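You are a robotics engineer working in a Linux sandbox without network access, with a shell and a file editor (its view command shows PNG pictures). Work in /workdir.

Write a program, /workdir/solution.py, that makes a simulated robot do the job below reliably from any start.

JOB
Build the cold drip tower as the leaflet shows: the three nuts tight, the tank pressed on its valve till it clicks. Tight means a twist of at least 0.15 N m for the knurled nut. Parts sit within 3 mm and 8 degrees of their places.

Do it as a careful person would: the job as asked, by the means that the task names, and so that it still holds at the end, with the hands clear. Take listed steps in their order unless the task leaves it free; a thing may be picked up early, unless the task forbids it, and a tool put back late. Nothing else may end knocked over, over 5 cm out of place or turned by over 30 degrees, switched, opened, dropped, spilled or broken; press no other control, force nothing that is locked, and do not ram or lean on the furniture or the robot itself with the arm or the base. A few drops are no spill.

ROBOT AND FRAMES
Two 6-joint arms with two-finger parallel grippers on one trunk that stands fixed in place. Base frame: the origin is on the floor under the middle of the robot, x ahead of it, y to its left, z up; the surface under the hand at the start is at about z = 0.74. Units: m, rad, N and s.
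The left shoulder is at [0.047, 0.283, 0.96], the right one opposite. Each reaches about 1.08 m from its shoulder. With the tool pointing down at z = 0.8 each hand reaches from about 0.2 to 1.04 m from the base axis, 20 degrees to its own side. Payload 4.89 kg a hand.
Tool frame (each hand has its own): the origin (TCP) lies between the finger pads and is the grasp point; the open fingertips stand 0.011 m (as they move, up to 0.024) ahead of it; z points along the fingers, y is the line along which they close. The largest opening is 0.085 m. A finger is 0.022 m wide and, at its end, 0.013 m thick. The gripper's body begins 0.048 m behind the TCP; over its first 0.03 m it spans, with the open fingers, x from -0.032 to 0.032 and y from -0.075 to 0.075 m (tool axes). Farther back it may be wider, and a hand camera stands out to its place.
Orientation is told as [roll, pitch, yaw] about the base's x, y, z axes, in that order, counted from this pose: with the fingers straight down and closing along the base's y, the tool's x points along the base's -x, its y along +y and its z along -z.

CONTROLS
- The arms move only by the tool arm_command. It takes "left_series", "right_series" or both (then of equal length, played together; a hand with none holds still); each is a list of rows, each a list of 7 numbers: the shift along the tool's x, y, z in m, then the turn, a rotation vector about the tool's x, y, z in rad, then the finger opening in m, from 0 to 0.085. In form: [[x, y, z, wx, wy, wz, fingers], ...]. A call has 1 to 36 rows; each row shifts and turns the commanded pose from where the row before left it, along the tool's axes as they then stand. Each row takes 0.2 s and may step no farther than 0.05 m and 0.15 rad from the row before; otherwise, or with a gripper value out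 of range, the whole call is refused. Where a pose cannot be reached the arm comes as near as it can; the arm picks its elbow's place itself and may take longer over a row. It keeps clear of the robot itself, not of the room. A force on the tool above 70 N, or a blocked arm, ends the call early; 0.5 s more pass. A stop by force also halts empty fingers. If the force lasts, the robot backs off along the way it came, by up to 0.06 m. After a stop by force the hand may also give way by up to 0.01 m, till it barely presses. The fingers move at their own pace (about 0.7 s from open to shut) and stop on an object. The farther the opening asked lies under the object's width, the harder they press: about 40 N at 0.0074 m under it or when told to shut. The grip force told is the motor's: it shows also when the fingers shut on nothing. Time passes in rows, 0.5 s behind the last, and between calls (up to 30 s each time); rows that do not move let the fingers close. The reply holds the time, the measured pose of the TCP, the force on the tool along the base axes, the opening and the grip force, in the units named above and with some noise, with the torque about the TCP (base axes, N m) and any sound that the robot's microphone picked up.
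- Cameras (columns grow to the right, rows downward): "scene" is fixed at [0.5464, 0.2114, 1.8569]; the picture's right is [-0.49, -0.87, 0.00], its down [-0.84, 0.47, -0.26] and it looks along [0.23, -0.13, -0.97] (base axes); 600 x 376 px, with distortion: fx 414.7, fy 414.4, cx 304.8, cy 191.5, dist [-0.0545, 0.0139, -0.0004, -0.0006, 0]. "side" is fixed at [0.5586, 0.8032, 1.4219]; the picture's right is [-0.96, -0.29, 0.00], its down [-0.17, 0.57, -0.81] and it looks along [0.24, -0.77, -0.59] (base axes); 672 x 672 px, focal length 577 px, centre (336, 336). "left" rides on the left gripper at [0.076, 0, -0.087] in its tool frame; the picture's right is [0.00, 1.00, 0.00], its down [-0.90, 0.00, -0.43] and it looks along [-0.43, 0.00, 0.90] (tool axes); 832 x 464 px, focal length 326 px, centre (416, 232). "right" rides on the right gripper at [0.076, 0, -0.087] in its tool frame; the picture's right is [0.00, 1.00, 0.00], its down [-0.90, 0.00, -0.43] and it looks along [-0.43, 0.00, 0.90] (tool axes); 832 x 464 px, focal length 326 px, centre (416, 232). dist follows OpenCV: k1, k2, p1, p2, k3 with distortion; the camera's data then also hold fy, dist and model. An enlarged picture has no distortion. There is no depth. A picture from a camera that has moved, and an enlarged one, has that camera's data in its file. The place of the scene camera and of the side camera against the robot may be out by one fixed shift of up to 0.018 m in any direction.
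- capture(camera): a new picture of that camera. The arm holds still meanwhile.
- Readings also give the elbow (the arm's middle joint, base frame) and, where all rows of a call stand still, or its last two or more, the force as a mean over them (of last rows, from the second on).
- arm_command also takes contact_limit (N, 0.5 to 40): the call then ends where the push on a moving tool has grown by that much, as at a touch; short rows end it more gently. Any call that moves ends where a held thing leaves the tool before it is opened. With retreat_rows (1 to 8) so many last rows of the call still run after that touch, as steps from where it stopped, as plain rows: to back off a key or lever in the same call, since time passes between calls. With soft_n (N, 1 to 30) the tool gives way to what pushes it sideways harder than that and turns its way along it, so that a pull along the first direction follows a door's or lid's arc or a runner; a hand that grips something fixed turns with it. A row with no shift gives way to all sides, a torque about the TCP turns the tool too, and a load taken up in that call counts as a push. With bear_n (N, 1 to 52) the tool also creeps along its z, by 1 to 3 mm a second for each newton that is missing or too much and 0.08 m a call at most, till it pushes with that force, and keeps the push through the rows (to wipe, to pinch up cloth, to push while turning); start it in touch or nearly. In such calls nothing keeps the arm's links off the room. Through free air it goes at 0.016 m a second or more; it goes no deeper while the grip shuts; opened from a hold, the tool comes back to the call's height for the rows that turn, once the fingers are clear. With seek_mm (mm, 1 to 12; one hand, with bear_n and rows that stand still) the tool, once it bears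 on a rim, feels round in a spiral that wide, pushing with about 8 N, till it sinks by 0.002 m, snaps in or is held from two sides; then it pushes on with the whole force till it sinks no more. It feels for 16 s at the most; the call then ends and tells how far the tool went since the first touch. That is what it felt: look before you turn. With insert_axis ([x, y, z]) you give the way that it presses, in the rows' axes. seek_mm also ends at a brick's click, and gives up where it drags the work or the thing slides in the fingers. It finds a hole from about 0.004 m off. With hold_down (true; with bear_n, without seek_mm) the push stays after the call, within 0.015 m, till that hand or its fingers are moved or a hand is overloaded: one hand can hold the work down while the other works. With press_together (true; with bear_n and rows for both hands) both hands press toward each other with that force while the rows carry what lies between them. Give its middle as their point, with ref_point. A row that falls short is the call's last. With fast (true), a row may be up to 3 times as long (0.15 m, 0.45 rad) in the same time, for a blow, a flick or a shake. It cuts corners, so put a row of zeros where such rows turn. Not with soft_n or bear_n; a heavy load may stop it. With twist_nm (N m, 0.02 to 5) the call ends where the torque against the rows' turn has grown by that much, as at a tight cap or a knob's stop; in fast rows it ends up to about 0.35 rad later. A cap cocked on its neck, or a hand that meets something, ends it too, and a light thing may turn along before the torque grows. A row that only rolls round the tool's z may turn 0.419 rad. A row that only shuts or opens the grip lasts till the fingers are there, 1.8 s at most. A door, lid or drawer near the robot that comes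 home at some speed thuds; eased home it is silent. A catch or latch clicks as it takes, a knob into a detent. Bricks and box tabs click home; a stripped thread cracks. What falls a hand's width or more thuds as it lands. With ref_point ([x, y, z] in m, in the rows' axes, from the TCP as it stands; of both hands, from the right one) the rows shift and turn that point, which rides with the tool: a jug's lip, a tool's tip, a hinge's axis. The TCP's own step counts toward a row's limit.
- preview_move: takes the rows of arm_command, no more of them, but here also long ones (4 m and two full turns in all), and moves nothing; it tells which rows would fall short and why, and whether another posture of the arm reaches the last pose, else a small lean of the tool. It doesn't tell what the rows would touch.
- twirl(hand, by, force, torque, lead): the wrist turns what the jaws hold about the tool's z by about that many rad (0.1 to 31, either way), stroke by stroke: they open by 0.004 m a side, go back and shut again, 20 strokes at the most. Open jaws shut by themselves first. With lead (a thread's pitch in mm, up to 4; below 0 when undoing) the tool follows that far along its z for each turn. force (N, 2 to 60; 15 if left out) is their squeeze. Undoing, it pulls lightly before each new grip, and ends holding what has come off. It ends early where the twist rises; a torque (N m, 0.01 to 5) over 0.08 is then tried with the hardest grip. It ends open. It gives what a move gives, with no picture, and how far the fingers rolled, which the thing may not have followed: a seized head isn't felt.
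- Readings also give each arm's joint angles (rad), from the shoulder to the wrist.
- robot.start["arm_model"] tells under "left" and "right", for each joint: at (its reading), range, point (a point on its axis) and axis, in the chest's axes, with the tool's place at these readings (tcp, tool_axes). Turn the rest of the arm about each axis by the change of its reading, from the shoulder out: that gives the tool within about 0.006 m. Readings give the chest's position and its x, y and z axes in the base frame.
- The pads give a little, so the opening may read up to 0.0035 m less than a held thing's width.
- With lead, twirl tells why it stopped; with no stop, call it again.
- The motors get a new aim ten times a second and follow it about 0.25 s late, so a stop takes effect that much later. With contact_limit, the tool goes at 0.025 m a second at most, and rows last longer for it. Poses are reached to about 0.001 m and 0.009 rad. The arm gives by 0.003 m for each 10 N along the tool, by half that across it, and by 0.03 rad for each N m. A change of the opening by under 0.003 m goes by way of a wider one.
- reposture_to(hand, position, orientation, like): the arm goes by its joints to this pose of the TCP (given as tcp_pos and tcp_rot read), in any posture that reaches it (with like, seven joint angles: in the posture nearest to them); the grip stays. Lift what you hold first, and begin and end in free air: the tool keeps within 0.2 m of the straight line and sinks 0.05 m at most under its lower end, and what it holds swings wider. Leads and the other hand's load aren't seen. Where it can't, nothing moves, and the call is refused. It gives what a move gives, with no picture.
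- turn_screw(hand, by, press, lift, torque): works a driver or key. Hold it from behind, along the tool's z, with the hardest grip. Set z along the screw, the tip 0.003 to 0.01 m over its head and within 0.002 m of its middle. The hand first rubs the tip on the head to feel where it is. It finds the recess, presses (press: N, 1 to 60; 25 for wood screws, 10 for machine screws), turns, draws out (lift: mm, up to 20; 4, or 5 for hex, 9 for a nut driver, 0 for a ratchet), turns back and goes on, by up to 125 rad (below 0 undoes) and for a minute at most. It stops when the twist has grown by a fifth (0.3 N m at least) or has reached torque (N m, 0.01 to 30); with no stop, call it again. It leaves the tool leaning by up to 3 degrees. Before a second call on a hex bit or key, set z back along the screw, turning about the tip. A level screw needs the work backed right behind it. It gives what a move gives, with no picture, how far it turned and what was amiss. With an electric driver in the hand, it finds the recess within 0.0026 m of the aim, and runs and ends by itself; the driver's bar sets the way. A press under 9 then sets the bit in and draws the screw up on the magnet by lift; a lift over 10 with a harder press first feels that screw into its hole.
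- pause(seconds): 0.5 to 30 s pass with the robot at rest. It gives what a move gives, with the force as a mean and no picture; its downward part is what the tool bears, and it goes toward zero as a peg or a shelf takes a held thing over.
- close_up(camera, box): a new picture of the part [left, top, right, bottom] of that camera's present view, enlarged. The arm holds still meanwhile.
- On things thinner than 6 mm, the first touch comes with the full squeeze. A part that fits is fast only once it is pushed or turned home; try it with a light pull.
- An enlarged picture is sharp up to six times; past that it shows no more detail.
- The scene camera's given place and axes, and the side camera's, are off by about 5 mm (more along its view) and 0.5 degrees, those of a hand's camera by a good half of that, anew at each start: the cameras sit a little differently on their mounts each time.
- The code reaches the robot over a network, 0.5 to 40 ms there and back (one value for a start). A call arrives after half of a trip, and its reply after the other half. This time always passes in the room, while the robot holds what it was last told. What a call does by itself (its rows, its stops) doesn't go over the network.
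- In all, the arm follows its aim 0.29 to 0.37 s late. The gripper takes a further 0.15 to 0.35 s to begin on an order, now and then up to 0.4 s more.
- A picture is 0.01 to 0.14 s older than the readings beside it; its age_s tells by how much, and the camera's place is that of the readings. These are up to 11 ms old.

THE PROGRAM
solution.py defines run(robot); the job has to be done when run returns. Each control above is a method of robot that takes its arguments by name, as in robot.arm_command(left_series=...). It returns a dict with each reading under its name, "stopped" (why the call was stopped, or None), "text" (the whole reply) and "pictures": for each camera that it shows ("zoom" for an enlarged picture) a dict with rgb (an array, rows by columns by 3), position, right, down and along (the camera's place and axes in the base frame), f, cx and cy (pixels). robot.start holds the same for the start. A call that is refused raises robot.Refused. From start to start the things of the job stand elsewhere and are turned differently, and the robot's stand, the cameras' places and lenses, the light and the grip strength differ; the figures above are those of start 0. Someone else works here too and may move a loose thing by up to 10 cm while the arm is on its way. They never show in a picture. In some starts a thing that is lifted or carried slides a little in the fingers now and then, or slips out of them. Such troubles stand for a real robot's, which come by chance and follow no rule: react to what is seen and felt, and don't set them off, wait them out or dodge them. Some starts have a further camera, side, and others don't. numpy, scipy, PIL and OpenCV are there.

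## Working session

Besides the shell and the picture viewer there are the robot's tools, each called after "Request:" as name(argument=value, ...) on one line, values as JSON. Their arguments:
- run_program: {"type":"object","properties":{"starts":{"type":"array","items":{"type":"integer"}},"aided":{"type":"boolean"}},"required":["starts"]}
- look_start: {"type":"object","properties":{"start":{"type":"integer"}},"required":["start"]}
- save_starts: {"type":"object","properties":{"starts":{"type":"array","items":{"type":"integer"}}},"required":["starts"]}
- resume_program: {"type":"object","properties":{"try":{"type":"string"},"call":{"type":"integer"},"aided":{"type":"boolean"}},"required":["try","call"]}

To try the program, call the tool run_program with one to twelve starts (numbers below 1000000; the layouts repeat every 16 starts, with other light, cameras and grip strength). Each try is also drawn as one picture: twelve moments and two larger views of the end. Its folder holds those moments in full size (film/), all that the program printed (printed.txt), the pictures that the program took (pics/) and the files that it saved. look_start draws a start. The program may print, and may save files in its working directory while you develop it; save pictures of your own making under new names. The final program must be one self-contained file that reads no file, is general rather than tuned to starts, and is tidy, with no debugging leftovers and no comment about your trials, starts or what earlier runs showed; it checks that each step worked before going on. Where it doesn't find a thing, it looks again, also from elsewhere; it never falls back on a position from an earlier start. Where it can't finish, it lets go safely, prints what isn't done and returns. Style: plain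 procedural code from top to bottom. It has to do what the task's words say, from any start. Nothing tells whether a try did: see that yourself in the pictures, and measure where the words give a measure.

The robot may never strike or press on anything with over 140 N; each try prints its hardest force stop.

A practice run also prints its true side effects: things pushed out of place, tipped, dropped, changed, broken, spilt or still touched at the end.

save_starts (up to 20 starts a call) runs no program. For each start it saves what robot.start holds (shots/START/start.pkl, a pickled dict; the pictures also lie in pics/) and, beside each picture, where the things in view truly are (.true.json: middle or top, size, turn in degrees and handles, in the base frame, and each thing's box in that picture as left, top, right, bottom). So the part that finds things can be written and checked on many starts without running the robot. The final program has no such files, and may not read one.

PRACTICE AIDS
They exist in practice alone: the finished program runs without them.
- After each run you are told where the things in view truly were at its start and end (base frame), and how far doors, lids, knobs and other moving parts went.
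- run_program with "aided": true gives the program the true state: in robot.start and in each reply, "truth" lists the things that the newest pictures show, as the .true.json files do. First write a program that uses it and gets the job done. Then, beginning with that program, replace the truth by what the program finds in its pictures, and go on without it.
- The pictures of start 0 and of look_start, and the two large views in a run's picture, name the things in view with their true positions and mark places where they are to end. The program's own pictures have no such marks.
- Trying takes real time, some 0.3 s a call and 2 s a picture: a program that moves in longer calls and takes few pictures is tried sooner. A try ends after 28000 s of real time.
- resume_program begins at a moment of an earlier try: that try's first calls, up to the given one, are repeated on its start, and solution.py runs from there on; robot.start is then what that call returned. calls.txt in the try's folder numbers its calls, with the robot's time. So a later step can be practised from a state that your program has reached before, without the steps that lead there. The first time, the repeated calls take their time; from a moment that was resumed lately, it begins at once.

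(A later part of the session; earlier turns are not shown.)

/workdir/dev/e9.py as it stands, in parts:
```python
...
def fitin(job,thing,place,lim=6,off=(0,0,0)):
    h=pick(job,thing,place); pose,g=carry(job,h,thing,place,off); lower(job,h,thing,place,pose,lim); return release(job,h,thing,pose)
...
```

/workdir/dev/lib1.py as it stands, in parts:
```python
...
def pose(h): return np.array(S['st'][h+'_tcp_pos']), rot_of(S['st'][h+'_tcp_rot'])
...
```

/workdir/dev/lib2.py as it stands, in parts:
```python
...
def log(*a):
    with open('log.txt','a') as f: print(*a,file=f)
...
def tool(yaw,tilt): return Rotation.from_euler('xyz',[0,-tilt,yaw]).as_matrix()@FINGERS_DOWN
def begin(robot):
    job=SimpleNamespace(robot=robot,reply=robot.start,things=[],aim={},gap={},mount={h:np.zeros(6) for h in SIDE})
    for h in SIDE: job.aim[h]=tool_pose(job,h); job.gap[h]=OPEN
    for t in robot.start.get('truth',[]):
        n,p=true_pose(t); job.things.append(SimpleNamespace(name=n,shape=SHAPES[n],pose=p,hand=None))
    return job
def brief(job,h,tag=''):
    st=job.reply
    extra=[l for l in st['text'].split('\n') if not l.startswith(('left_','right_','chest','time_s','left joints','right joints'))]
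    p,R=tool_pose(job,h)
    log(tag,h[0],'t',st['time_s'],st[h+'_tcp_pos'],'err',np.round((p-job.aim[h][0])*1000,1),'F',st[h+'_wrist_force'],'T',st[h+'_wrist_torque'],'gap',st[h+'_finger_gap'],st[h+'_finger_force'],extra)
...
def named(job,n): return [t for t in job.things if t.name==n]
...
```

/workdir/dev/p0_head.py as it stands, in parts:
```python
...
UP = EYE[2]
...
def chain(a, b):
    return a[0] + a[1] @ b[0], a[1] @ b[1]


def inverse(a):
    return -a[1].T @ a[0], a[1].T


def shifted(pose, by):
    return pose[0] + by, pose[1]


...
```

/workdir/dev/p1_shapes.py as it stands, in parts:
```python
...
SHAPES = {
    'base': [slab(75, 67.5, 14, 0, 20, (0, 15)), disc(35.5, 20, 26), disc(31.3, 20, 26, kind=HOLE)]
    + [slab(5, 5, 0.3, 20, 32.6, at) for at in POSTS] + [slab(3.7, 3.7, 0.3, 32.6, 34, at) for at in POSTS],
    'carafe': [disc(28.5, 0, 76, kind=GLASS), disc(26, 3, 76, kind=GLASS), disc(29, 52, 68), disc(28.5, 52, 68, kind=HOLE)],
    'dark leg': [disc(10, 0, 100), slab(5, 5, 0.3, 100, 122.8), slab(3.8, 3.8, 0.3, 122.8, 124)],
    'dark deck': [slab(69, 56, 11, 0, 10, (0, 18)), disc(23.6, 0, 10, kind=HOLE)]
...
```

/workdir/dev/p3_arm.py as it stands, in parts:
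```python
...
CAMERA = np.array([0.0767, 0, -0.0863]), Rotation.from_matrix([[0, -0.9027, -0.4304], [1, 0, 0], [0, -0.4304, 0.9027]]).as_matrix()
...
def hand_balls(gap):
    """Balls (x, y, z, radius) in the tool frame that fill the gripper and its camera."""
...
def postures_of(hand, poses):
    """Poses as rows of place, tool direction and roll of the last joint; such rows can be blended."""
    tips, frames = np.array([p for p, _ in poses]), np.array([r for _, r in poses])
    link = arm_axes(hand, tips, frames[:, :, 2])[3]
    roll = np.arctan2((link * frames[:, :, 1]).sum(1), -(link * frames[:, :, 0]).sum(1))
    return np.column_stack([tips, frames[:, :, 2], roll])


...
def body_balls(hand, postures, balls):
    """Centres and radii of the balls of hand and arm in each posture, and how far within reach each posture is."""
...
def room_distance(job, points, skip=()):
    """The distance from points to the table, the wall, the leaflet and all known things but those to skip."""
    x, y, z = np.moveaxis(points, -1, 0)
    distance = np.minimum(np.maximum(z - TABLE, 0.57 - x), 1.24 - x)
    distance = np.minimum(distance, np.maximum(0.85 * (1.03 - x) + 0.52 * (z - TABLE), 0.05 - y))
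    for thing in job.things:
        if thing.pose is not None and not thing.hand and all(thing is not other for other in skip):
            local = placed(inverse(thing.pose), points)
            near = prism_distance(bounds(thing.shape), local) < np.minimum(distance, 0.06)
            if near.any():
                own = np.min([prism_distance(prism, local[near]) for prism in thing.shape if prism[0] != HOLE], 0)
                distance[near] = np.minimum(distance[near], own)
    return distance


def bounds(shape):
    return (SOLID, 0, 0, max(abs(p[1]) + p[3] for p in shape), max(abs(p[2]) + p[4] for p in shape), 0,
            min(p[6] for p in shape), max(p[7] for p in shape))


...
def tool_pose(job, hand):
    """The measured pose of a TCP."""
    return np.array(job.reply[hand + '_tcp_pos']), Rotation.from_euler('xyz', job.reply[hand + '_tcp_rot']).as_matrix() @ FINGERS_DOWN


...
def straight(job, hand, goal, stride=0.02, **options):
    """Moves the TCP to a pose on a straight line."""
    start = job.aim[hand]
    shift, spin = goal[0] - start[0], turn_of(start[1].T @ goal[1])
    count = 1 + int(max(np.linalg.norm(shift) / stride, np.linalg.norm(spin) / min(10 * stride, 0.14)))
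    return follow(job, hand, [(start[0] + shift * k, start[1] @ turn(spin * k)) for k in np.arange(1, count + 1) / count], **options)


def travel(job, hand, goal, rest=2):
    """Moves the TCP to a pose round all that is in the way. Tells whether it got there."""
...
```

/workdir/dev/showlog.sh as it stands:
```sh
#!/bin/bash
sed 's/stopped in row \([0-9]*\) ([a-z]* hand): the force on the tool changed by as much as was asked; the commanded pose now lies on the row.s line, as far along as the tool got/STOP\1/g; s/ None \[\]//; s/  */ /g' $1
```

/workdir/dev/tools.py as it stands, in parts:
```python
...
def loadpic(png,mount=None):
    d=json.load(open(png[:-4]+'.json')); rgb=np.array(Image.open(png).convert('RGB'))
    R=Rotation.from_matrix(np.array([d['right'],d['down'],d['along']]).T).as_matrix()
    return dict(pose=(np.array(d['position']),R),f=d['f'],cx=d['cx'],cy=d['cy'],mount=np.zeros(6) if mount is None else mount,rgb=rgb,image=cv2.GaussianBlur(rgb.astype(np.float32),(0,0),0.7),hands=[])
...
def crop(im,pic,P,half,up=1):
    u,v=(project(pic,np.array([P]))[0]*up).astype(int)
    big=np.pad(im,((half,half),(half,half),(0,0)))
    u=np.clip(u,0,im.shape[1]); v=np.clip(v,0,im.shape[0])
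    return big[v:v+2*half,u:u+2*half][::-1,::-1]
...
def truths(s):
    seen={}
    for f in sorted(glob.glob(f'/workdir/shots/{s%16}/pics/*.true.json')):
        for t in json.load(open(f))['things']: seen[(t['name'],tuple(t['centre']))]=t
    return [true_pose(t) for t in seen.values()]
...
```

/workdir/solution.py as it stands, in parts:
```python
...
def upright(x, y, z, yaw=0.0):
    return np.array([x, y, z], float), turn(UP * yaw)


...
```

```bash
cd /workdir; dev/showlog.sh runs/014_start0/log.txt | grep -v -E '^(hover|over|park) True' | cut -c1-200
```

```text
===== base left tilt 0 w 0.07050000000000001
 truth tower base [0.831, -0.026, 0.757] -91.0 0 [0.74, 0.774]
 truth tower base [0.831, -0.026, 0.757] -91.0 0 [0.74, 0.774]
 at [-0.6 0.3 0.4]
grip l t 18.1 [0.8155, -0.0253, 0.7773] err [-0.5 0.3 0.4] F [0.5, -0.2, -0.2] T [0.38, -0.22, -0.09] gap 0.0675 32.8 []
lower l t 30.2 [0.7709, 0.0753, 0.7777] err [-0.5 -0.4 3.6] F [2.3, 0.1, -7.7] T [0.08, 0.09, 0.02] gap 0.0675 32.1 []
 >>> off by [-0.5 -0.2 0.4]
 truth tower base [0.787, 0.075, 0.757] -90.0 0 [0.74, 0.774]
===== carafe right tilt 0 w 0.0575
 truth coffee carafe [0.726, -0.363, 0.783] -49.0 0 [0.745, 0.821]
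 at [-0.2 0.2 0.6]
grip r t 50.1 [0.7259, -0.3627, 0.8101] err [-0.5 -0.2 -0.2] F [-0.2, -0.2, -0.2] T [0.0, -0.01, 0.02] gap 0.0562 37.2 []
lower r t 67.7 [0.7721, 0.0753, 0.8248] err [0. 0. 0.] F [-0.1, -0.1, -0.4] T [0.01, 0.04, 0.02] gap 0.0562 37.0 ["STOP7"]
 >>> off by [ 0.3 0.4 -0.3]
 truth coffee carafe [0.772, 0.075, 0.798] -15.0 0 [0.76, 0.836]
===== dark leg right tilt 15 w 0.01
 truth dark leg [0.91, -0.179, 0.807] -88.0 0 [0.745, 0.869]
 at [ 0.4 -0.2 0.2]
grip r t 80.2 [0.9075, -0.1794, 0.8735] err [ 0.7 -0.5 0.2] F [0.2, 0.5, 0.0] T [0.0, 0.0, 0.0] gap 0.0099 39.6 []
lower r t 94.5 [0.8251, 0.0752, 0.8883] err [-0.7 -0.7 4.3] F [-1.1, 0.2, 6.7] T [-0.07, 0.14, -0.02] gap 0.0099 39.7 []
 >>> off by [-0.4 0.2 -0.2]
 truth dark leg [0.828, 0.075, 0.822] -90.0 0 [0.76, 0.884]
===== dark leg right tilt 15 w 0.01
 truth dark leg [0.914, -0.258, 0.807] -88.0 0 [0.745, 0.869]
 at [ 0.5 0.4 -0.2]
grip r t 111.0 [0.9111, -0.2577, 0.872] err [-0.9 -0.3 0.3] F [-0.2, 0.1, -0.1] T [-0.01, 0.06, 0.02] gap 0.0103 39.5 []
lower r t 126.6 [0.75, 0.1271, 0.8982] err [0. 0. 0.] F [-0.3, 0.0, 0.3] T [0.0, 0.02, 0.01] gap 0.0103 39.5 ["STOP9"]
 >>> off by [ 0.4 0.7 11.2]
 truth dark leg [0.751, 0.127, 0.822] -90.0 0 [0.76, 0.884]
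===== dark leg right tilt 0 w 0.01
 truth dark leg [0.917, -0.338, 0.807] -88.0 0 [0.745, 0.869]
 at [ 0.5 -1.1 0.5]
grip r t 140.8 [0.9177, -0.3393, 0.8698] err [ 0.8 -1.7 -0.5] F [0.3, 0.0, 0.1] T [0.01, -0.01, 0.03] gap 0.0099 39.6 []
lower r t 154.8 [0.7528, 0.0231, 0.8846] err [0.9 0.1 3.5] F [-1.8, -0.7, 5.7] T [-0.11, 0.19, -0.01] gap 0.0099 39.7 []
 >>> off by [-0.2 0.3 -0.2]
 truth dark leg [0.752, 0.023, 0.822] -90.0 0 [0.76, 0.884]
===== dark deck left tilt 0 w 0.048100000000000004
 truth dark deck [0.875, 0.33, 0.766] -90.0 0 [0.761, 0.771]
 at [ 0. -0.2 1. ]
grip l t 172.7 [0.857, 0.2849, 0.7843] err [-2.3 0.6 2.2] F [0.6, -0.5, 1.4] T [0.03, 0.11, -0.02] gap 0.0464 31.9 []
lower l t 187.5 [0.773, 0.0284, 0.8833] err [0. 0. 0.] F [-0.5, 0.3, 0.5] T [-0.03, -0.01, -0.01] gap 0.0464 39.1 ["STOP16"]
 >>> off by [ 0.9 -1.4 0.3]
 truth dark deck [0.789, 0.075, 0.865] -90.0 0 [0.86, 0.87]
===== cup right tilt 45 w 0.046
 truth filter cup [1.045, -0.066, 0.773] -162.0 0 [0.74, 0.806]
 at [ 3.4 0.8 29.8]
grip r t 210.0 [1.0412, -0.0674, 0.8297] err [ 1. -0.1 -1.1] F [-1.2, -0.1, 0.3] T [-0.01, 0.01, 0.0] gap 0.0349 0.1 ['hardest press of base, trunk or arm so far: 82 N', 'stops so far: 2']
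lower r t 224.4 [0.7682, 0.0741, 0.9311] err [-0.1 -0.2 -0.8] F [-0.1, -0.6, 0.5] T [0.01, 0.0, -0.04] gap 0.0349 0.1 ['hardest press of base, trunk or arm so far: 82 N', 'stops so far: 2']
 >>> off by [ 0.1 0.4 -4.6]
 not seen cup
===== sieve left tilt 0 w 0.012
 truth filter sieve [0.695, -0.001, 0.767] -128.0 0 [0.74, 0.794]
 at [-1.2 0.5 0.3]
grip l t 248.7 [0.6939, -0.0005, 0.8103] err [-1. 0.7 -2.1] F [-0.6, -0.2, 0.1] T [0.0, 0.0, 0.0] gap 0.0118 39.8 ['hardest press of base, trunk or arm so far: 82 N', 'stops so far: 2']
lower l t 273.6 [0.7724, 0.0741, 0.9167] err [-0.7 -0.3 -4.4] F [-1.1, -0.5, 0.5] T [0.0, -0.02, -0.01] gap 0.0118 39.7 ['hardest press of base, trunk or arm so far: 82 N', 'stops so far: 2']
 >>> off by [ -0.4 -0.9 -11.6]
 truth filter sieve [0.772, 0.073, 0.791] 29.0 0 [0.764, 0.818]
===== plate left tilt 0 w 0.014
 truth shower plate [0.64, 0.092, 0.751] 161.0 0 [0.74, 0.763]
 at [-0.1 -1. -0. ]
grip l t 288.9 [0.6399, 0.091, 0.7741] err [-0.1 -0.1 -3.4] F [-0.3, 0.5, 0.7] T [0.01, 0.02, -0.01] gap 0.0134 38.5 ['hardest press of base, trunk or arm so far: 82 N', 'stops so far: 2']
lower l t 301.5 [0.7714, 0.0752, 0.937] err [-0.6 0.6 -3.2] F [0.6, -0.9, -0.2] T [-0.02, -0.01, 0.0] gap 0.0134 37.8 ['hardest press of base, trunk or arm so far: 82 N', 'stops so far: 2']
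 >>> off by [-0.8 0.3 -4.1]
 truth shower plate [0.771, 0.075, 0.876] 173.0 0 [0.864, 0.887]
===== pale leg right tilt 15 w 0.02
 truth pale leg [0.848, -0.181, 0.798] -88.0 0 [0.745, 0.852]
 at [-0.8 -0.9 0.6]
grip r t 322.7 [0.8454, -0.1791, 0.8297] err [-0.7 -1. 0. ] F [0.1, 0.3, 0.1] T [-0.01, -0.02, 0.0] gap 0.0199 35.5 ['hardest press of base, trunk or arm so far: 82 N', 'stops so far: 2']
lower r t 341.3 [0.8249, 0.0731, 0.9543] err [-0.8 -0.6 4.2] F [0.5, 0.1, 6.2] T [-0.03, -0.02, -0.02] gap 0.0197 34.9 ['hardest press of base, trunk or arm so far: 82 N', 'stops so far: 2']
 >>> off by [-0.3 -0.3 -0.4]
 truth pale leg [0.827, 0.075, 0.923] 0.0 0 [0.87, 0.977]
===== pale leg right tilt 15 w 0.02
 truth pale leg [0.852, -0.261, 0.798] -88.0 0 [0.745, 0.852]
 at [-0.2 -0.1 0.7]
grip r t 358.9 [0.8492, -0.2589, 0.8298] err [-1. -0.9 0.8] F [0.1, 0.6, -0.2] T [-0.02, 0.03, 0.02] gap 0.0199 37.7 ['hardest press of base, trunk or arm so far: 82 N', 'stops so far: 2']
lower r t 377.3 [0.7491, 0.1242, 0.955] err [-1.3 -0.3 4.7] F [-0.5, 0.5, 3.9] T [0.09, 0.08, -0.04] gap 0.0199 37.5 ['hardest press of base, trunk or arm so far: 82 N', 'stops so far: 2']
 >>> off by [-0.4 -0. 0.2]
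 truth pale leg [0.752, 0.126, 0.924] 1.0 0 [0.87, 0.977]
===== pale leg right tilt 0 w 0.02
 truth pale leg [0.855, -0.341, 0.798] -88.0 0 [0.745, 0.852]
 at [ 0.3 -0.3 -1.5]
grip r t 397.2 [0.8553, -0.3412, 0.8257] err [-0.5 0. 0.7] F [0.5, 0.2, 0.5] T [-0.03, -0.01, -0.02] gap 0.0198 37.6 ['hardest press of base, trunk or arm so far: 82 N', 'stops so far: 2']
lower r t 411.9 [0.7522, 0.023, 0.9506] err [-1.6 0. 5.2] F [-0.5, 0.0, 5.7] T [-0.04, 0.05, 0.01] gap 0.0198 37.3 ['hardest press of base, trunk or arm so far: 82 N', 'stops so far: 2']
 >>> off by [-0.1 0.1 -0.1]
 truth pale leg [0.752, 0.024, 0.924] -89.0 0 [0.87, 0.977]
===== pale deck left tilt 45 w 0.062200000000000005
 truth pale deck [0.725, 0.33, 0.766] -90.0 0 [0.761, 0.771]
 at [ 0.2 -0.4 -0.1]
grip l t 432.8 [0.702, 0.2912, 0.7876] err [-0.2 -0.3 -2.7] F [-0.5, -0.3, 2.5] T [0.06, 0.06, -0.04] gap 0.0603 34.2 ['hardest press of base, trunk or arm so far: 82 N', 'stops so far: 2']
lower l t 451.3 [0.7671, 0.0367, 0.9815] err [0. 0. 0.] F [-0.4, 1.1, 1.2] T [-0.01, -0.05, 0.06] gap 0.0603 33.4 ['hardest press of base, trunk or arm so far: 82 N', 'stops so far: 2', "STOP15"]
 >>> off by [ 0.4 0.1 -0. ]
 truth pale deck [0.789, 0.076, 0.96] -89.0 0 [0.955, 0.965]
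```

```bash
cd /workdir; dev/showlog.sh runs/014_start0/log.txt | grep -A4 '== cup' | cut -c1-300; ls -la --time-style=full-iso runs/014_start0/ runs/014_start0/film | head -40; sed -n 118,135p runs/014_start0/calls.txt; ls runs/014_start0/pics/*.png | tr '\n' ' ' | sed 's/runs.014_start0.pics.//g'; cat runs/014_start0/printed.txt
```

```text
===== cup right tilt 45 w 0.046
park True l t 194.2 [0.5198, 0.3613, 1.0475] err [-0.2 1.3 -2.5] F [-0.3, -0.1, 0.6] T [0.01, -0.01, 0.01] gap 0.0561 0.0 []
hover True r t 199.2 [1.0393, -0.0688, 0.8482] err [ 1.4 -0.5 -0.8] F [-0.3, 0.6, -0.8] T [0.0, 0.0, 0.02] gap 0.0641 0.1 []
 truth filter cup [1.045, -0.066, 0.773] -162.0 0 [0.74, 0.806]
 at [ 3.4 0.8 29.8]
runs/014_start0/:
total 1568
drwxr-xr-x  4 agent agent    4096 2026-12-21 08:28:42.894188074 +0000 .
drwxr-xr-x 29 agent agent    4096 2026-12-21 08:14:51.302145242 +0000 ..
-rw-r--r--  1 agent agent    6117 1970-01-01 00:00:00.000000000 +0000 calls.txt
drwxr-xr-x  2 agent agent    4096 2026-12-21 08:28:42.826188071 +0000 film
-rw-r--r--  1 agent agent 1519210 1970-01-01 00:00:00.000000000 +0000 film.png
-rw-r--r--  1 agent agent   13346 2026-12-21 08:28:25.146187160 +0000 log.txt
drwxr-xr-x  2 agent agent    4096 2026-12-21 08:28:26.674055668 +0000 pics
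-rw-r--r--  1 agent agent       0 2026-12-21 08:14:52.754145317 +0000 printed.txt
-rw-r--r--  1 agent agent   37157 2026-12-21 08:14:51.319815147 +0000 solution.py
-rw-r--r--  1 agent agent    3359 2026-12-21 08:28:25.150414068 +0000 things.pkl

runs/014_start0/film:
total 3320
drwxr-xr-x 2 agent agent   4096 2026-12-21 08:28:42.826188071 +0000 .
drwxr-xr-x 4 agent agent   4096 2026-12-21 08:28:42.894188074 +0000 ..
-rw-r--r-- 1 agent agent 298597 1970-01-01 00:00:00.000000000 +0000 00_0s.png
-rw-r--r-- 1 agent agent 271120 1970-01-01 00:00:00.000000000 +0000 01_24s.png
-rw-r--r-- 1 agent agent 275777 1970-01-01 00:00:00.000000000 +0000 02_47s.png
-rw-r--r-- 1 agent agent 285568 1970-01-01 00:00:00.000000000 +0000 03_70s.png
-rw-r--r-- 1 agent agent 285678 1970-01-01 00:00:00.000000000 +0000 04_95s.png
-rw-r--r-- 1 agent agent 280962 1970-01-01 00:00:00.000000000 +0000 05_121s.png
-rw-r--r-- 1 agent agent 282878 1970-01-01 00:00:00.000000000 +0000 06_158s.png
-rw-r--r-- 1 agent agent 284100 1970-01-01 00:00:00.000000000 +0000 07_199s.png
-rw-r--r-- 1 agent agent 268345 1970-01-01 00:00:00.000000000 +0000 08_259s.png
-rw-r--r-- 1 agent agent 267725 1970-01-01 00:00:00.000000000 +0000 09_305s.png
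-rw-r--r-- 1 agent agent 278596 1970-01-01 00:00:00.000000000 +0000 10_377s.png
-rw-r--r-- 1 agent agent 285761 1970-01-01 00:00:00.000000000 +0000 11_460s.png
118 190.6 s capture
119 194.2 s arm_command
120 199.2 s arm_command
121 199.3 s capture
122 200.9 s arm_command
123 202.0 s arm_command
124 203.0 s arm_command
125 204.1 s arm_command
126 205.1 s arm_command
127 206.9 s arm_command
128 208.6 s arm_command
129 210.0 s arm_command
130 211.7 s arm_command
131 218.3 s arm_command
132 219.5 s arm_command
133 220.6 s arm_command
134 224.4 s arm_command
135 225.8 s arm_command
000_left.png 000_right.png 000_scene.png 000_side.png 004_left.png 006_left.png 030_left.png 034_right.png 059_right.png 061_right.png 081_right.png 084_right.png 105_right.png 107_right.png 123_right.png 126_left.png 144_left.png 148_right.png 166_right.png 170_left.png 193_left.png 195_left.png 214_left.png 217_right.png 239_right.png 241_right.png 259_right.png 261_right.png 280_right.png 284_left.png 305_left.png 308_side.png 
```

View /workdir/runs/014_start0/film.png

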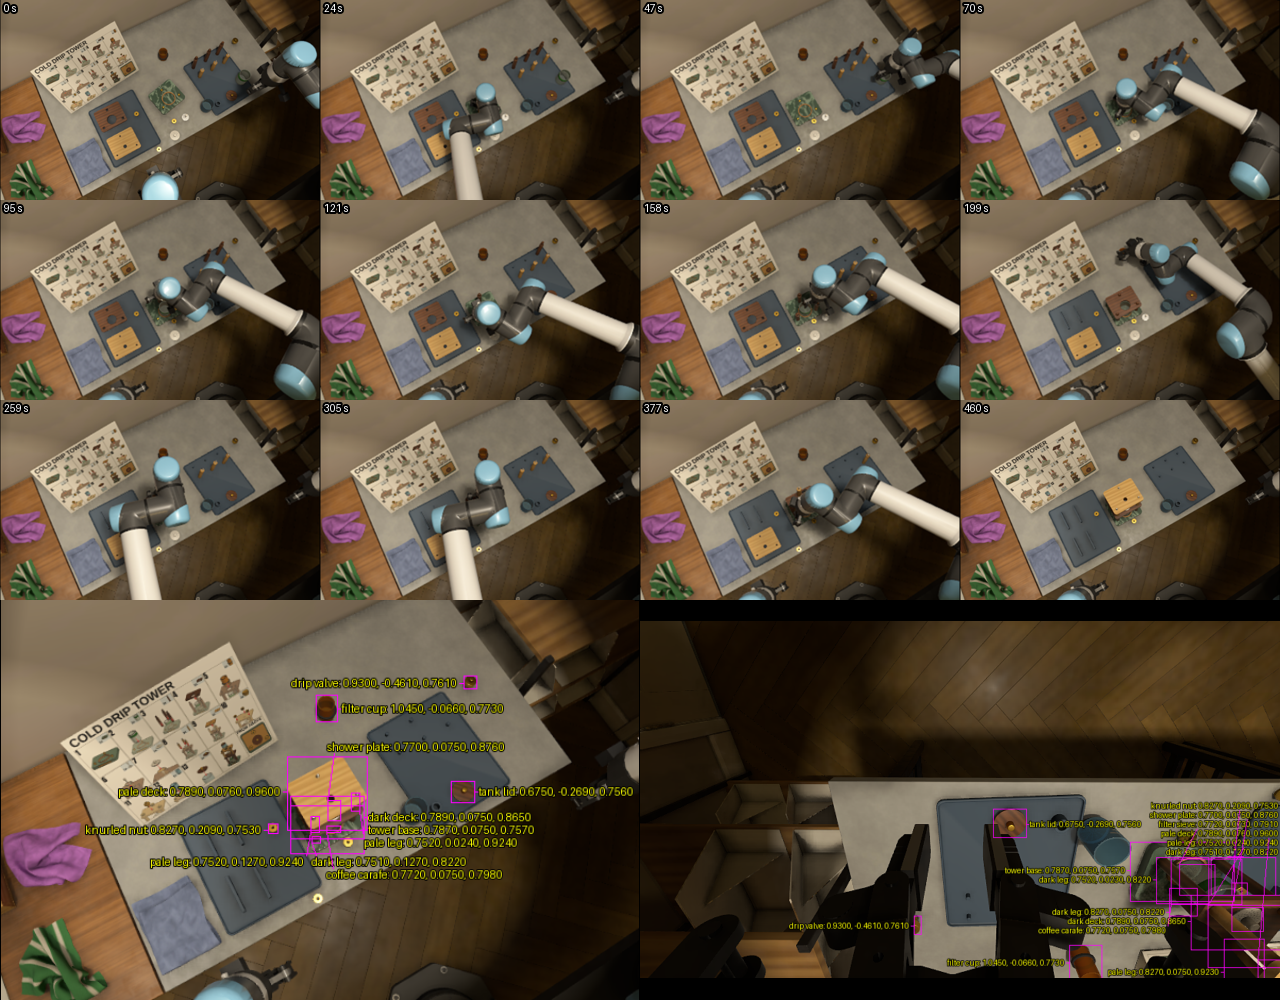

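```bash
cd /workdir; cat > dev/t5.py <<'E'
exec(open('/workdir/dev/tools.py').read())
p=loadpic('/workdir/runs/014_start0/pics/123_right.png')
T=chain(p['pose'],inverse(CAMERA)); print(np.round(T[0],4),np.round(T[1],2))
job=SimpleNamespace(things=[SimpleNamespace(name=n,shape=SHAPES[n],pose=p,hand=None) for n,p in truths(0) if n=='pale leg'])
for dz in (-0.018,-0.048):
    c,r,s=body_balls('right',postures_of('right',[shifted(T,UP*dz)]),hand_balls(0.064))
    d=room_distance(job,c)[0]-r
    print(np.round(np.column_stack([c[0],r,d])[-20:],3))
E
python3 dev/t5.py; python3 - <<'E'
from PIL import Image
Image.open('/workdir/runs/014_start0/film/07_199s.png').crop((250,0,600,260)).resize((1050,780),Image.LANCZOS).save('/workdir/pics/m1.png')
E
```

```text
[0.7526 0.0234 0.916 ] [[-1. -0. -0.]
 [-0.  1.  0.]
 [ 0.  0. -1.]]
[[ 0.753  0.023  1.026  0.041  0.245]
 [ 0.753  0.023  1.063  0.041  0.282]
 [ 0.753  0.023  1.103  0.041  0.322]
 [ 0.753  0.023  1.14   0.041  0.359]
 [ 0.753  0.022  1.166  0.041  0.385]
 [ 0.707  0.003  1.14   0.045  0.355]
 [ 0.661 -0.017  1.14   0.045  0.355]
 [ 0.638 -0.027  1.14   0.045  0.355]
 [ 0.68  -0.063  1.14   0.045  0.355]
 [ 0.7   -0.109  1.14   0.045  0.355]
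 [ 0.723 -0.163  1.14   0.045  0.355]
 [ 0.714 -0.14   1.14   0.045  0.355]
 [ 0.663 -0.161  1.153  0.045  0.368]
 [ 0.613 -0.183  1.165  0.045  0.38 ]
 [ 0.563 -0.204  1.178  0.045  0.393]
 [ 0.513 -0.226  1.191  0.045  0.406]
 [ 0.463 -0.247  1.203  0.045  0.418]
 [ 0.413 -0.269  1.216  0.055  0.421]
 [ 0.363 -0.29   1.229  0.07   0.419]
 [ 0.308 -0.164  1.229  0.075  0.414]]
[[ 0.753  0.023  0.996  0.041  0.215]
 [ 0.753  0.023  1.033  0.041  0.252]
 [ 0.753  0.023  1.073  0.041  0.292]
 [ 0.753  0.023  1.11   0.041  0.329]
 [ 0.753  0.022  1.136  0.041  0.355]
 [ 0.707  0.003  1.11   0.045  0.325]
 [ 0.661 -0.017  1.11   0.045  0.325]
 [ 0.638 -0.027  1.11   0.045  0.325]
 [ 0.68  -0.063  1.11   0.045  0.325]
 [ 0.7   -0.109  1.11   0.045  0.325]
 [ 0.723 -0.163  1.11   0.045  0.325]
 [ 0.714 -0.14   1.11   0.045  0.325]
 [ 0.664 -0.161  1.126  0.045  0.341]
 [ 0.615 -0.182  1.142  0.045  0.357]
 [ 0.565 -0.203  1.158  0.045  0.373]
 [ 0.516 -0.225  1.174  0.045  0.389]
 [ 0.467 -0.246  1.189  0.045  0.404]
 [ 0.417 -0.267  1.205  0.055  0.41 ]
 [ 0.368 -0.288  1.221  0.07   0.411]
 [ 0.314 -0.161  1.221  0.075  0.406]]
```

View /workdir/pics/m1.png

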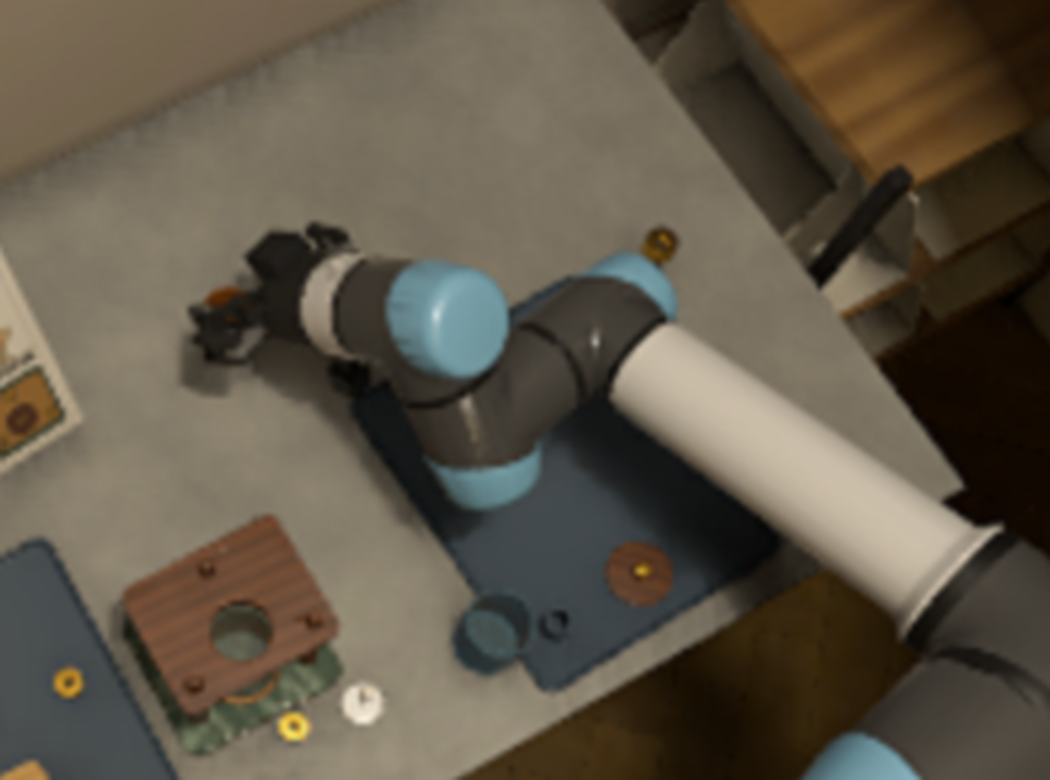

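```bash
cd /workdir; sed -i 's/123_right/148_right/' dev/t5.py; python3 dev/t5.py | head -24; python3 - <<'E'
from PIL import Image
Image.open('/workdir/runs/014_start0/pics/308_side.png').crop((200,150,480,450)).resize((840,900),Image.LANCZOS).save('/workdir/pics/m1.png')
E
```

```text
[ 1.0389 -0.0686  0.8484] [[-0.67 -0.31  0.67]
 [-0.22  0.95  0.22]
 [-0.71  0.   -0.71]]
[[ 0.953 -0.097  0.921  0.041  0.119]
 [ 0.928 -0.105  0.947  0.041  0.153]
 [ 0.901 -0.114  0.975  0.041  0.191]
 [ 0.876 -0.122  1.001  0.041  0.22 ]
 [ 0.858 -0.128  1.019  0.041  0.238]
 [ 0.841 -0.129  0.966  0.045  0.181]
 [ 0.806 -0.136  0.931  0.045  0.146]
 [ 0.789 -0.139  0.913  0.045  0.128]
 [ 0.816 -0.185  0.931  0.045  0.146]
 [ 0.826 -0.234  0.931  0.045  0.146]
 [ 0.837 -0.292  0.931  0.045  0.146]
 [ 0.832 -0.267  0.931  0.045  0.146]
 [ 0.78  -0.278  0.948  0.045  0.163]
 [ 0.728 -0.288  0.965  0.045  0.18 ]
 [ 0.676 -0.298  0.983  0.045  0.198]
 [ 0.624 -0.308  1.     0.045  0.215]
 [ 0.571 -0.319  1.017  0.045  0.232]
 [ 0.519 -0.329  1.035  0.055  0.24 ]
 [ 0.467 -0.339  1.052  0.07   0.242]
 [ 0.44  -0.204  1.052  0.075  0.237]]
[[ 0.953 -0.097  0.891  0.041  0.106]
```

View /workdir/pics/m1.png

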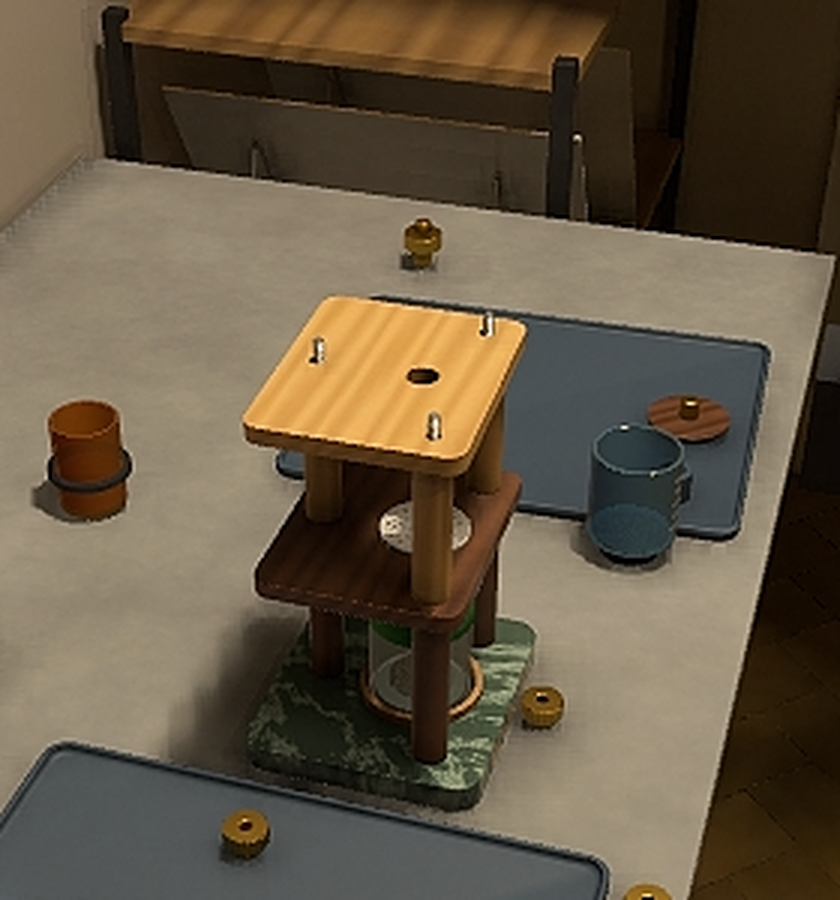

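```bash
cd /workdir; python3 dev/t5.py | tail -15 | head -10; python3 - <<'E'
exec(open('/workdir/dev/tools.py').read())
print([ (n,np.round(p[0],3)) for n,p in truths(0) if 'pale leg' in n], bounds(SHAPES['pale leg']))
E
grep -n "cup" -A6 runs/014_start0/log.txt | head -12 | cut -c1-100
```

```text
 [ 0.841 -0.129  0.936  0.045  0.151]
 [ 0.806 -0.136  0.901  0.045  0.116]
 [ 0.789 -0.139  0.883  0.045  0.098]
 [ 0.816 -0.185  0.901  0.045  0.012]
 [ 0.826 -0.234  0.901  0.045  0.015]
 [ 0.837 -0.292  0.901  0.045  0.013]
 [ 0.832 -0.267  0.901  0.045  0.007]
 [ 0.781 -0.277  0.919  0.045  0.134]
 [ 0.729 -0.288  0.938  0.045  0.153]
 [ 0.677 -0.298  0.957  0.045  0.172]
[('pale leg', array([ 0.848, -0.181,  0.745])), ('pale leg', array([ 0.852, -0.261,  0.745])), ('pale leg', array([ 0.855, -0.341,  0.745]))] (0, 0, 0, 0.01, 0.01, 0, 0.0, 0.1065)
60:===== cup right tilt 45 w 0.046
61-park True l t 194.2 [0.5198, 0.3613, 1.0475] err [-0.2  1.3 -2.5] F [-0.3, -0.1, 0.6] T [0.01, -0
62-hover True r t 199.2 [1.0393, -0.0688, 0.8482] err [ 1.4 -0.5 -0.8] F [-0.3, 0.6, -0.8] T [0.0, 0
63:   truth filter cup [1.045, -0.066, 0.773] -162.0 0 [0.74, 0.806]
64-  at [ 3.4  0.8 29.8]
65-grip r t 210.0 [1.0412, -0.0674, 0.8297] err [ 1.  -0.1 -1.1] F [-1.2, -0.1, 0.3] T [-0.01, 0.01,
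66-over True r t 218.3 [0.7685, 0.0738, 0.9711] err [ 0.4  0.2 -0.6] F [-0.2, 0.4, 0.4] T [0.0, 0.0,
67-lower r t 224.4 [0.7682, 0.0741, 0.9311] err [-0.1 -0.2 -0.8] F [-0.1, -0.6, 0.5] T [0.01, 0.0, -
68-  >>> off by [ 0.1  0.4 -4.6]
69:   not seen cup
70-===== sieve left tilt 0 w 0.012
71-park True r t 231.8 [0.5202, -0.3602, 1.0489] err [ 0.2 -0.2 -1.1] F [-0.8, 0.3, 0.1] T [-0.03, 0
```

```bash
cd /workdir; sed -i 's/< np.minimum(distance, 0.06)/< np.minimum(distance, 0.11)/' dev/p3_arm.py; cat > dev/e11.py <<'E'
def run(robot):
    job=begin(robot); h='right'
    legs=sorted(named(job,'dark leg'),key=lambda t:t.pose[0][1])
    R=tool(0,0.785)
    for label,k,leg in (('bend',-14,0),('cap2',-13,0),('mid',-12,0),('end',-9,2),('cap1',-10,2),('fore',-7,0)):
        top=legs[leg].pose[0]+UP*0.124
        p=np.array([1.1,-0.2,0.9])
        for i in range(8):
            c=body_balls(h,postures_of(h,[(p,R)]),hand_balls(0.05))[0][0]
            p=p+top+UP*0.09-c[k]
        sp=body_balls(h,postures_of(h,[(p,R)]),hand_balls(0.05))[2][0]
        log(label,np.round(p,3),sp)
        if sp<0 or not travel(job,h,(p,R)): continue
        for i in range(25):
            want=job.aim[h][0][2]-0.003
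            straight(job,h,shifted(job.aim[h],-UP*0.003))
            if tool_pose(job,h)[0][2]-want>0.003 or job.reply['stopped']: break
        now=tool_pose(job,h); c=body_balls(h,postures_of(h,[now]),hand_balls(0.05))[0]
        brief(job,h,'contact'); log('   ',np.round(room_distance(job,c)[0][-20:]*1000))
        straight(job,h,(p,R))
E
(cat dev/p[0-5]_*.py; cat dev/lib2.py dev/e11.py) > solution.py
```

```text
(no output)
```

Request:
run_program(starts=[3], aided=true)

```text
start 3: the program ran to its end; ended at 0 s after 0 calls; force stops 0; side effects: none; picture: runs/015_start3/film.png
truly, at the start (base frame, m): tower base middle [0.842, 0.006, 0.757], turned 160.0 degrees; dark leg middle [0.928, -0.185, 0.807], turned -90.0 degrees; pale leg middle [0.866, -0.185, 0.798], turned -90.0 degrees; dark leg middle [0.928, -0.265, 0.807], turned -90.0 degrees; pale leg middle [0.866, -0.265, 0.798], turned -90.0 degrees; dark leg middle [0.928, -0.345, 0.807], turned -90.0 degrees; pale leg middle [0.866, -0.345, 0.798], turned -90.0 degrees; dark deck middle [0.875, 0.33, 0.766], turned -90.0 degrees; pale deck middle [0.725, 0.33, 0.766], turned -90.0 degrees; coffee carafe middle [0.774, -0.285, 0.783], turned 19.0 degrees; filter cup middle [1.032, -0.421, 0.773], turned 152.0 degrees; filter sieve middle [0.788, -0.505, 0.767], turned 34.0 degrees; shower plate middle [0.738, 0.207, 0.756], turned 127.0 degrees; drip valve middle [0.682, -0.006, 0.761], turned -151.0 degrees; tank lid middle [0.641, -0.429, 0.751], turned -149.0 degrees; knurled nut middle [0.798, 0.142, 0.748], turned -89.0 degrees
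truly, at the end (base frame, m): tower base middle [0.842, 0.006, 0.757], turned 160.0 degrees; dark leg middle [0.928, -0.185, 0.807], turned -90.0 degrees; pale leg middle [0.866, -0.185, 0.798], turned -90.0 degrees; dark leg middle [0.928, -0.265, 0.807], turned -90.0 degrees; pale leg middle [0.866, -0.265, 0.798], turned -90.0 degrees; dark leg middle [0.928, -0.345, 0.807], turned -90.0 degrees; pale leg middle [0.866, -0.345, 0.798], turned -90.0 degrees; dark deck middle [0.875, 0.33, 0.766], turned -90.0 degrees; pale deck middle [0.725, 0.33, 0.766], turned -90.0 degrees; coffee carafe middle [0.774, -0.285, 0.783], turned 19.0 degrees; filter cup middle [1.032, -0.421, 0.773], turned 152.0 degrees; filter sieve middle [0.788, -0.505, 0.767], turned 34.0 degrees; shower plate middle [0.738, 0.207, 0.756], turned 127.0 degrees; drip valve middle [0.682, -0.006, 0.761], turned -151.0 degrees; tank lid middle [0.641, -0.429, 0.751], turned -149.0 degrees; knurled nut middle [0.798, 0.142, 0.748], turned -89.0 degrees
```

```bash
cd /workdir; dev/showlog.sh runs/015_start3/log.txt | cut -c1-300
```

```text
bend [ 1.17 -0.35 0.858] -0.05786816646524706
cap2 [ 1.187 -0.351 0.876] -0.0757306147216672
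mid [ 1.17 -0.296 0.858] -0.06417587598985397
end [ 1.134 -0.037 0.857] -0.09624968750443974
cap1 [ 1.122 -0.012 0.857] -0.09590210853056857
fore [ 1.336 -0.19 0.858] -0.24671772509017453
```

```bash
cd /workdir; python3 - <<'E'
s=open('dev/e11.py').read()
s=s.replace("    R=tool(0,0.785)\n","    R=tool(0.3,0.785)\n    legs[2].pose=fitin(job,legs[2],SimpleNamespace(pose=upright(0.66,-0.075,0.74),depth=0.0,turns=4,tilt=1,skip=[]),lim=3)\n")
s=s.replace("top=legs[leg]","top=legs[2]").replace("('fore',-7,0)","('link',-15,0)")
open('dev/e11.py','w').write(s)
E
(cat dev/p[0-5]_*.py; cat dev/lib2.py dev/e9.py dev/e11.py) > solution.py
```

```text
(no output)
```

Request:
run_program(starts=[3], aided=true)

```text
start 3: the program ran to its end; ended at 113 s after 100 calls; force stops 0; side effects: none; picture: runs/016_start3/film.png
truly, at the start (base frame, m): tower base middle [0.842, 0.006, 0.757], turned 160.0 degrees; dark leg middle [0.928, -0.185, 0.807], turned -90.0 degrees; pale leg middle [0.866, -0.185, 0.798], turned -90.0 degrees; dark leg middle [0.928, -0.265, 0.807], turned -90.0 degrees; pale leg middle [0.866, -0.265, 0.798], turned -90.0 degrees; dark leg middle [0.928, -0.345, 0.807], turned -90.0 degrees; pale leg middle [0.866, -0.345, 0.798], turned -90.0 degrees; dark deck middle [0.875, 0.33, 0.766], turned -90.0 degrees; pale deck middle [0.725, 0.33, 0.766], turned -90.0 degrees; coffee carafe middle [0.774, -0.285, 0.783], turned 19.0 degrees; filter cup middle [1.032, -0.421, 0.773], turned 152.0 degrees; filter sieve middle [0.788, -0.505, 0.767], turned 34.0 degrees; shower plate middle [0.738, 0.207, 0.756], turned 127.0 degrees; drip valve middle [0.682, -0.006, 0.761], turned -151.0 degrees; tank lid middle [0.641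, -0.429, 0.751], turned -149.0 degrees; knurled nut middle [0.798, 0.142, 0.748], turned -89.0 degrees
truly, at the end (base frame, m): tower base middle [0.842, 0.006, 0.757], turned 160.0 degrees; dark leg middle [0.66, -0.075, 0.802], turned -90.0 degrees; pale leg middle [0.866, -0.185, 0.798], turned -90.0 degrees; dark leg middle [0.928, -0.265, 0.807], turned -90.0 degrees; pale leg middle [0.866, -0.265, 0.798], turned -90.0 degrees; dark leg middle [0.928, -0.345, 0.807], turned -90.0 degrees; pale leg middle [0.866, -0.345, 0.798], turned -90.0 degrees; dark deck middle [0.875, 0.33, 0.766], turned -90.0 degrees; pale deck middle [0.725, 0.33, 0.766], turned -90.0 degrees; coffee carafe middle [0.774, -0.285, 0.783], turned 19.0 degrees; filter cup middle [1.032, -0.421, 0.773], turned 152.0 degrees; filter sieve middle [0.788, -0.505, 0.767], turned 34.0 degrees; shower plate middle [0.738, 0.207, 0.756], turned 127.0 degrees; drip valve middle [0.682, -0.006, 0.761], turned -151.0 degrees; tank lid middle [0.641, -0.429, 0.751], turned -149.0 degrees; knurled nut middle [0.798, 0.142, 0.748], turned -89.0 degrees
```

```bash
cd /workdir; dev/showlog.sh runs/016_start3/log.txt | cut -c1-300
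```

```text
===== dark leg right tilt 15 w 0.01
park True l t 2.4 [0.5212, 0.3608, 1.0496] err [ 1.2 0.8 -0.4] F [-0.8, -0.8, 0.4] T [-0.01, 0.02, 0.03] gap 0.0848 0.0 []
hover True r t 6.3 [0.9235, -0.1829, 0.919] err [-1.1 2.1 1.8] F [-1.1, -0.1, -0.2] T [-0.04, -0.02, 0.01] gap 0.0278 0.1 []
 truth dark leg [0.928, -0.185, 0.807] -90.0 0 [0.745, 0.869]
 at [0. 0.5 0.5]
grip r t 12.4 [0.9246, -0.1845, 0.8727] err [-0.7 0.3 0.8] F [0.3, -0.2, 0.4] T [0.0, -0.02, 0.03] gap 0.01 34.7 []
over True r t 20.5 [0.6564, -0.0754, 0.8809] err [-0.2 -0.2 1.2] F [-1.3, 0.3, 0.0] T [-0.04, 0.03, 0.01] gap 0.01 34.1 []
lower r t 24.3 [0.6563, -0.0751, 0.8678] err [0. 0. 0.] F [0.4, 0.3, 0.0] T [0.0, 0.0, 0.02] gap 0.01 34.4 ["STOP4"]
 >>> off by [0.2 0.1 0.1]
 truth dark leg [0.66, -0.075, 0.802] -90.0 0 [0.74, 0.864]
bend [ 0.89 -0.002 0.853] 0.1239528737659048
contact r t 38.5 [0.8904, -0.0013, 0.8301] err [-0. 0.4 3.6] F [-0.6, 1.0, -0.1] T [0.01, -0.03, -0.01] gap 0.0182 0.0 ['the right forearm leant on something, up to 20 N']
 [181. 207. 235. 261. 279. 106. 66. 50. 80. 116. 190. 190. 225. 259.
 293. 328. 362. 396. 431. 431.]
cap2 [0.907 0.004 0.871] 0.10619376991314644
contact r t 54.8 [0.9067, 0.0045, 0.8323] err [-0.5 0.5 6.2] F [-0.6, 0.3, 0.0] T [0.0, 0.0, 0.02] gap 0.0182 0.1 ['the right forearm leant on something, up to 27 N']
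 [183. 209. 237. 263. 282. 228. 69. 51. 83. 192. 192. 192. 225. 257.
 289. 321. 354. 386. 418. 418.]
mid [0.869 0.049 0.853] 0.11597379876623337
contact r t 70.6 [0.8695, 0.05, 0.8154] err [0.3 0.8 4.1] F [0.1, -0.1, 0.0] T [-0.02, -0.04, 0.0] gap 0.0182 0.0 ['the right forearm leant on something, up to 21 N']
 [166. 192. 220. 247. 265. 104. 69. 58. 52. 69. 116. 94. 210. 245.
 279. 313. 347. 382. 416. 416.]
end [0.819 0.127 0.853] 0.1108576687656746
contact r t 83.1 [0.8174, 0.1269, 0.8268] err [-1.3 -0.5 4.2] F [-0.9, -0.1, -0.2] T [-0.02, 0.01, 0.01] gap 0.0182 0.1 ['the right forearm leant on something, up to 14 N']
 [177. 204. 232. 258. 277. 223. 188. 171. 101. 70. 68. 64. 106. 255.
 288. 321. 354. 387. 421. 421.]
cap1 [0.8 0.149 0.852] 0.11130931074180517
contact r t 97.6 [0.7998, 0.1491, 0.8194] err [-0.4 0.6 6.1] F [0.4, 0.4, 1.0] T [-0.02, -0.01, 0.0] gap 0.0182 0.0 ['the right forearm leant on something, up to 22 N']
 [170. 196. 224. 251. 269. 216. 181. 164. 181. 78. 57. 60. 102. 248.
 282. 315. 349. 382. 416. 416.]
link [ 0.857 -0.013 0.818] 0.15802934033106908
contact r t 111.9 [0.8578, -0.012, 0.7886] err [0.9 1.1 6.5] F [-0.3, -0.4, 0.2] T [-0.01, 0.02, -0.02] gap 0.0182 0.0 ['the right forearm leant on something, up to 25 N']
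 [112. 95. 90. 101. 238. 60. 38. 47. 60. 104. 104. 119. 189. 229.
 269. 309. 349. 389. 429. 429.]
```

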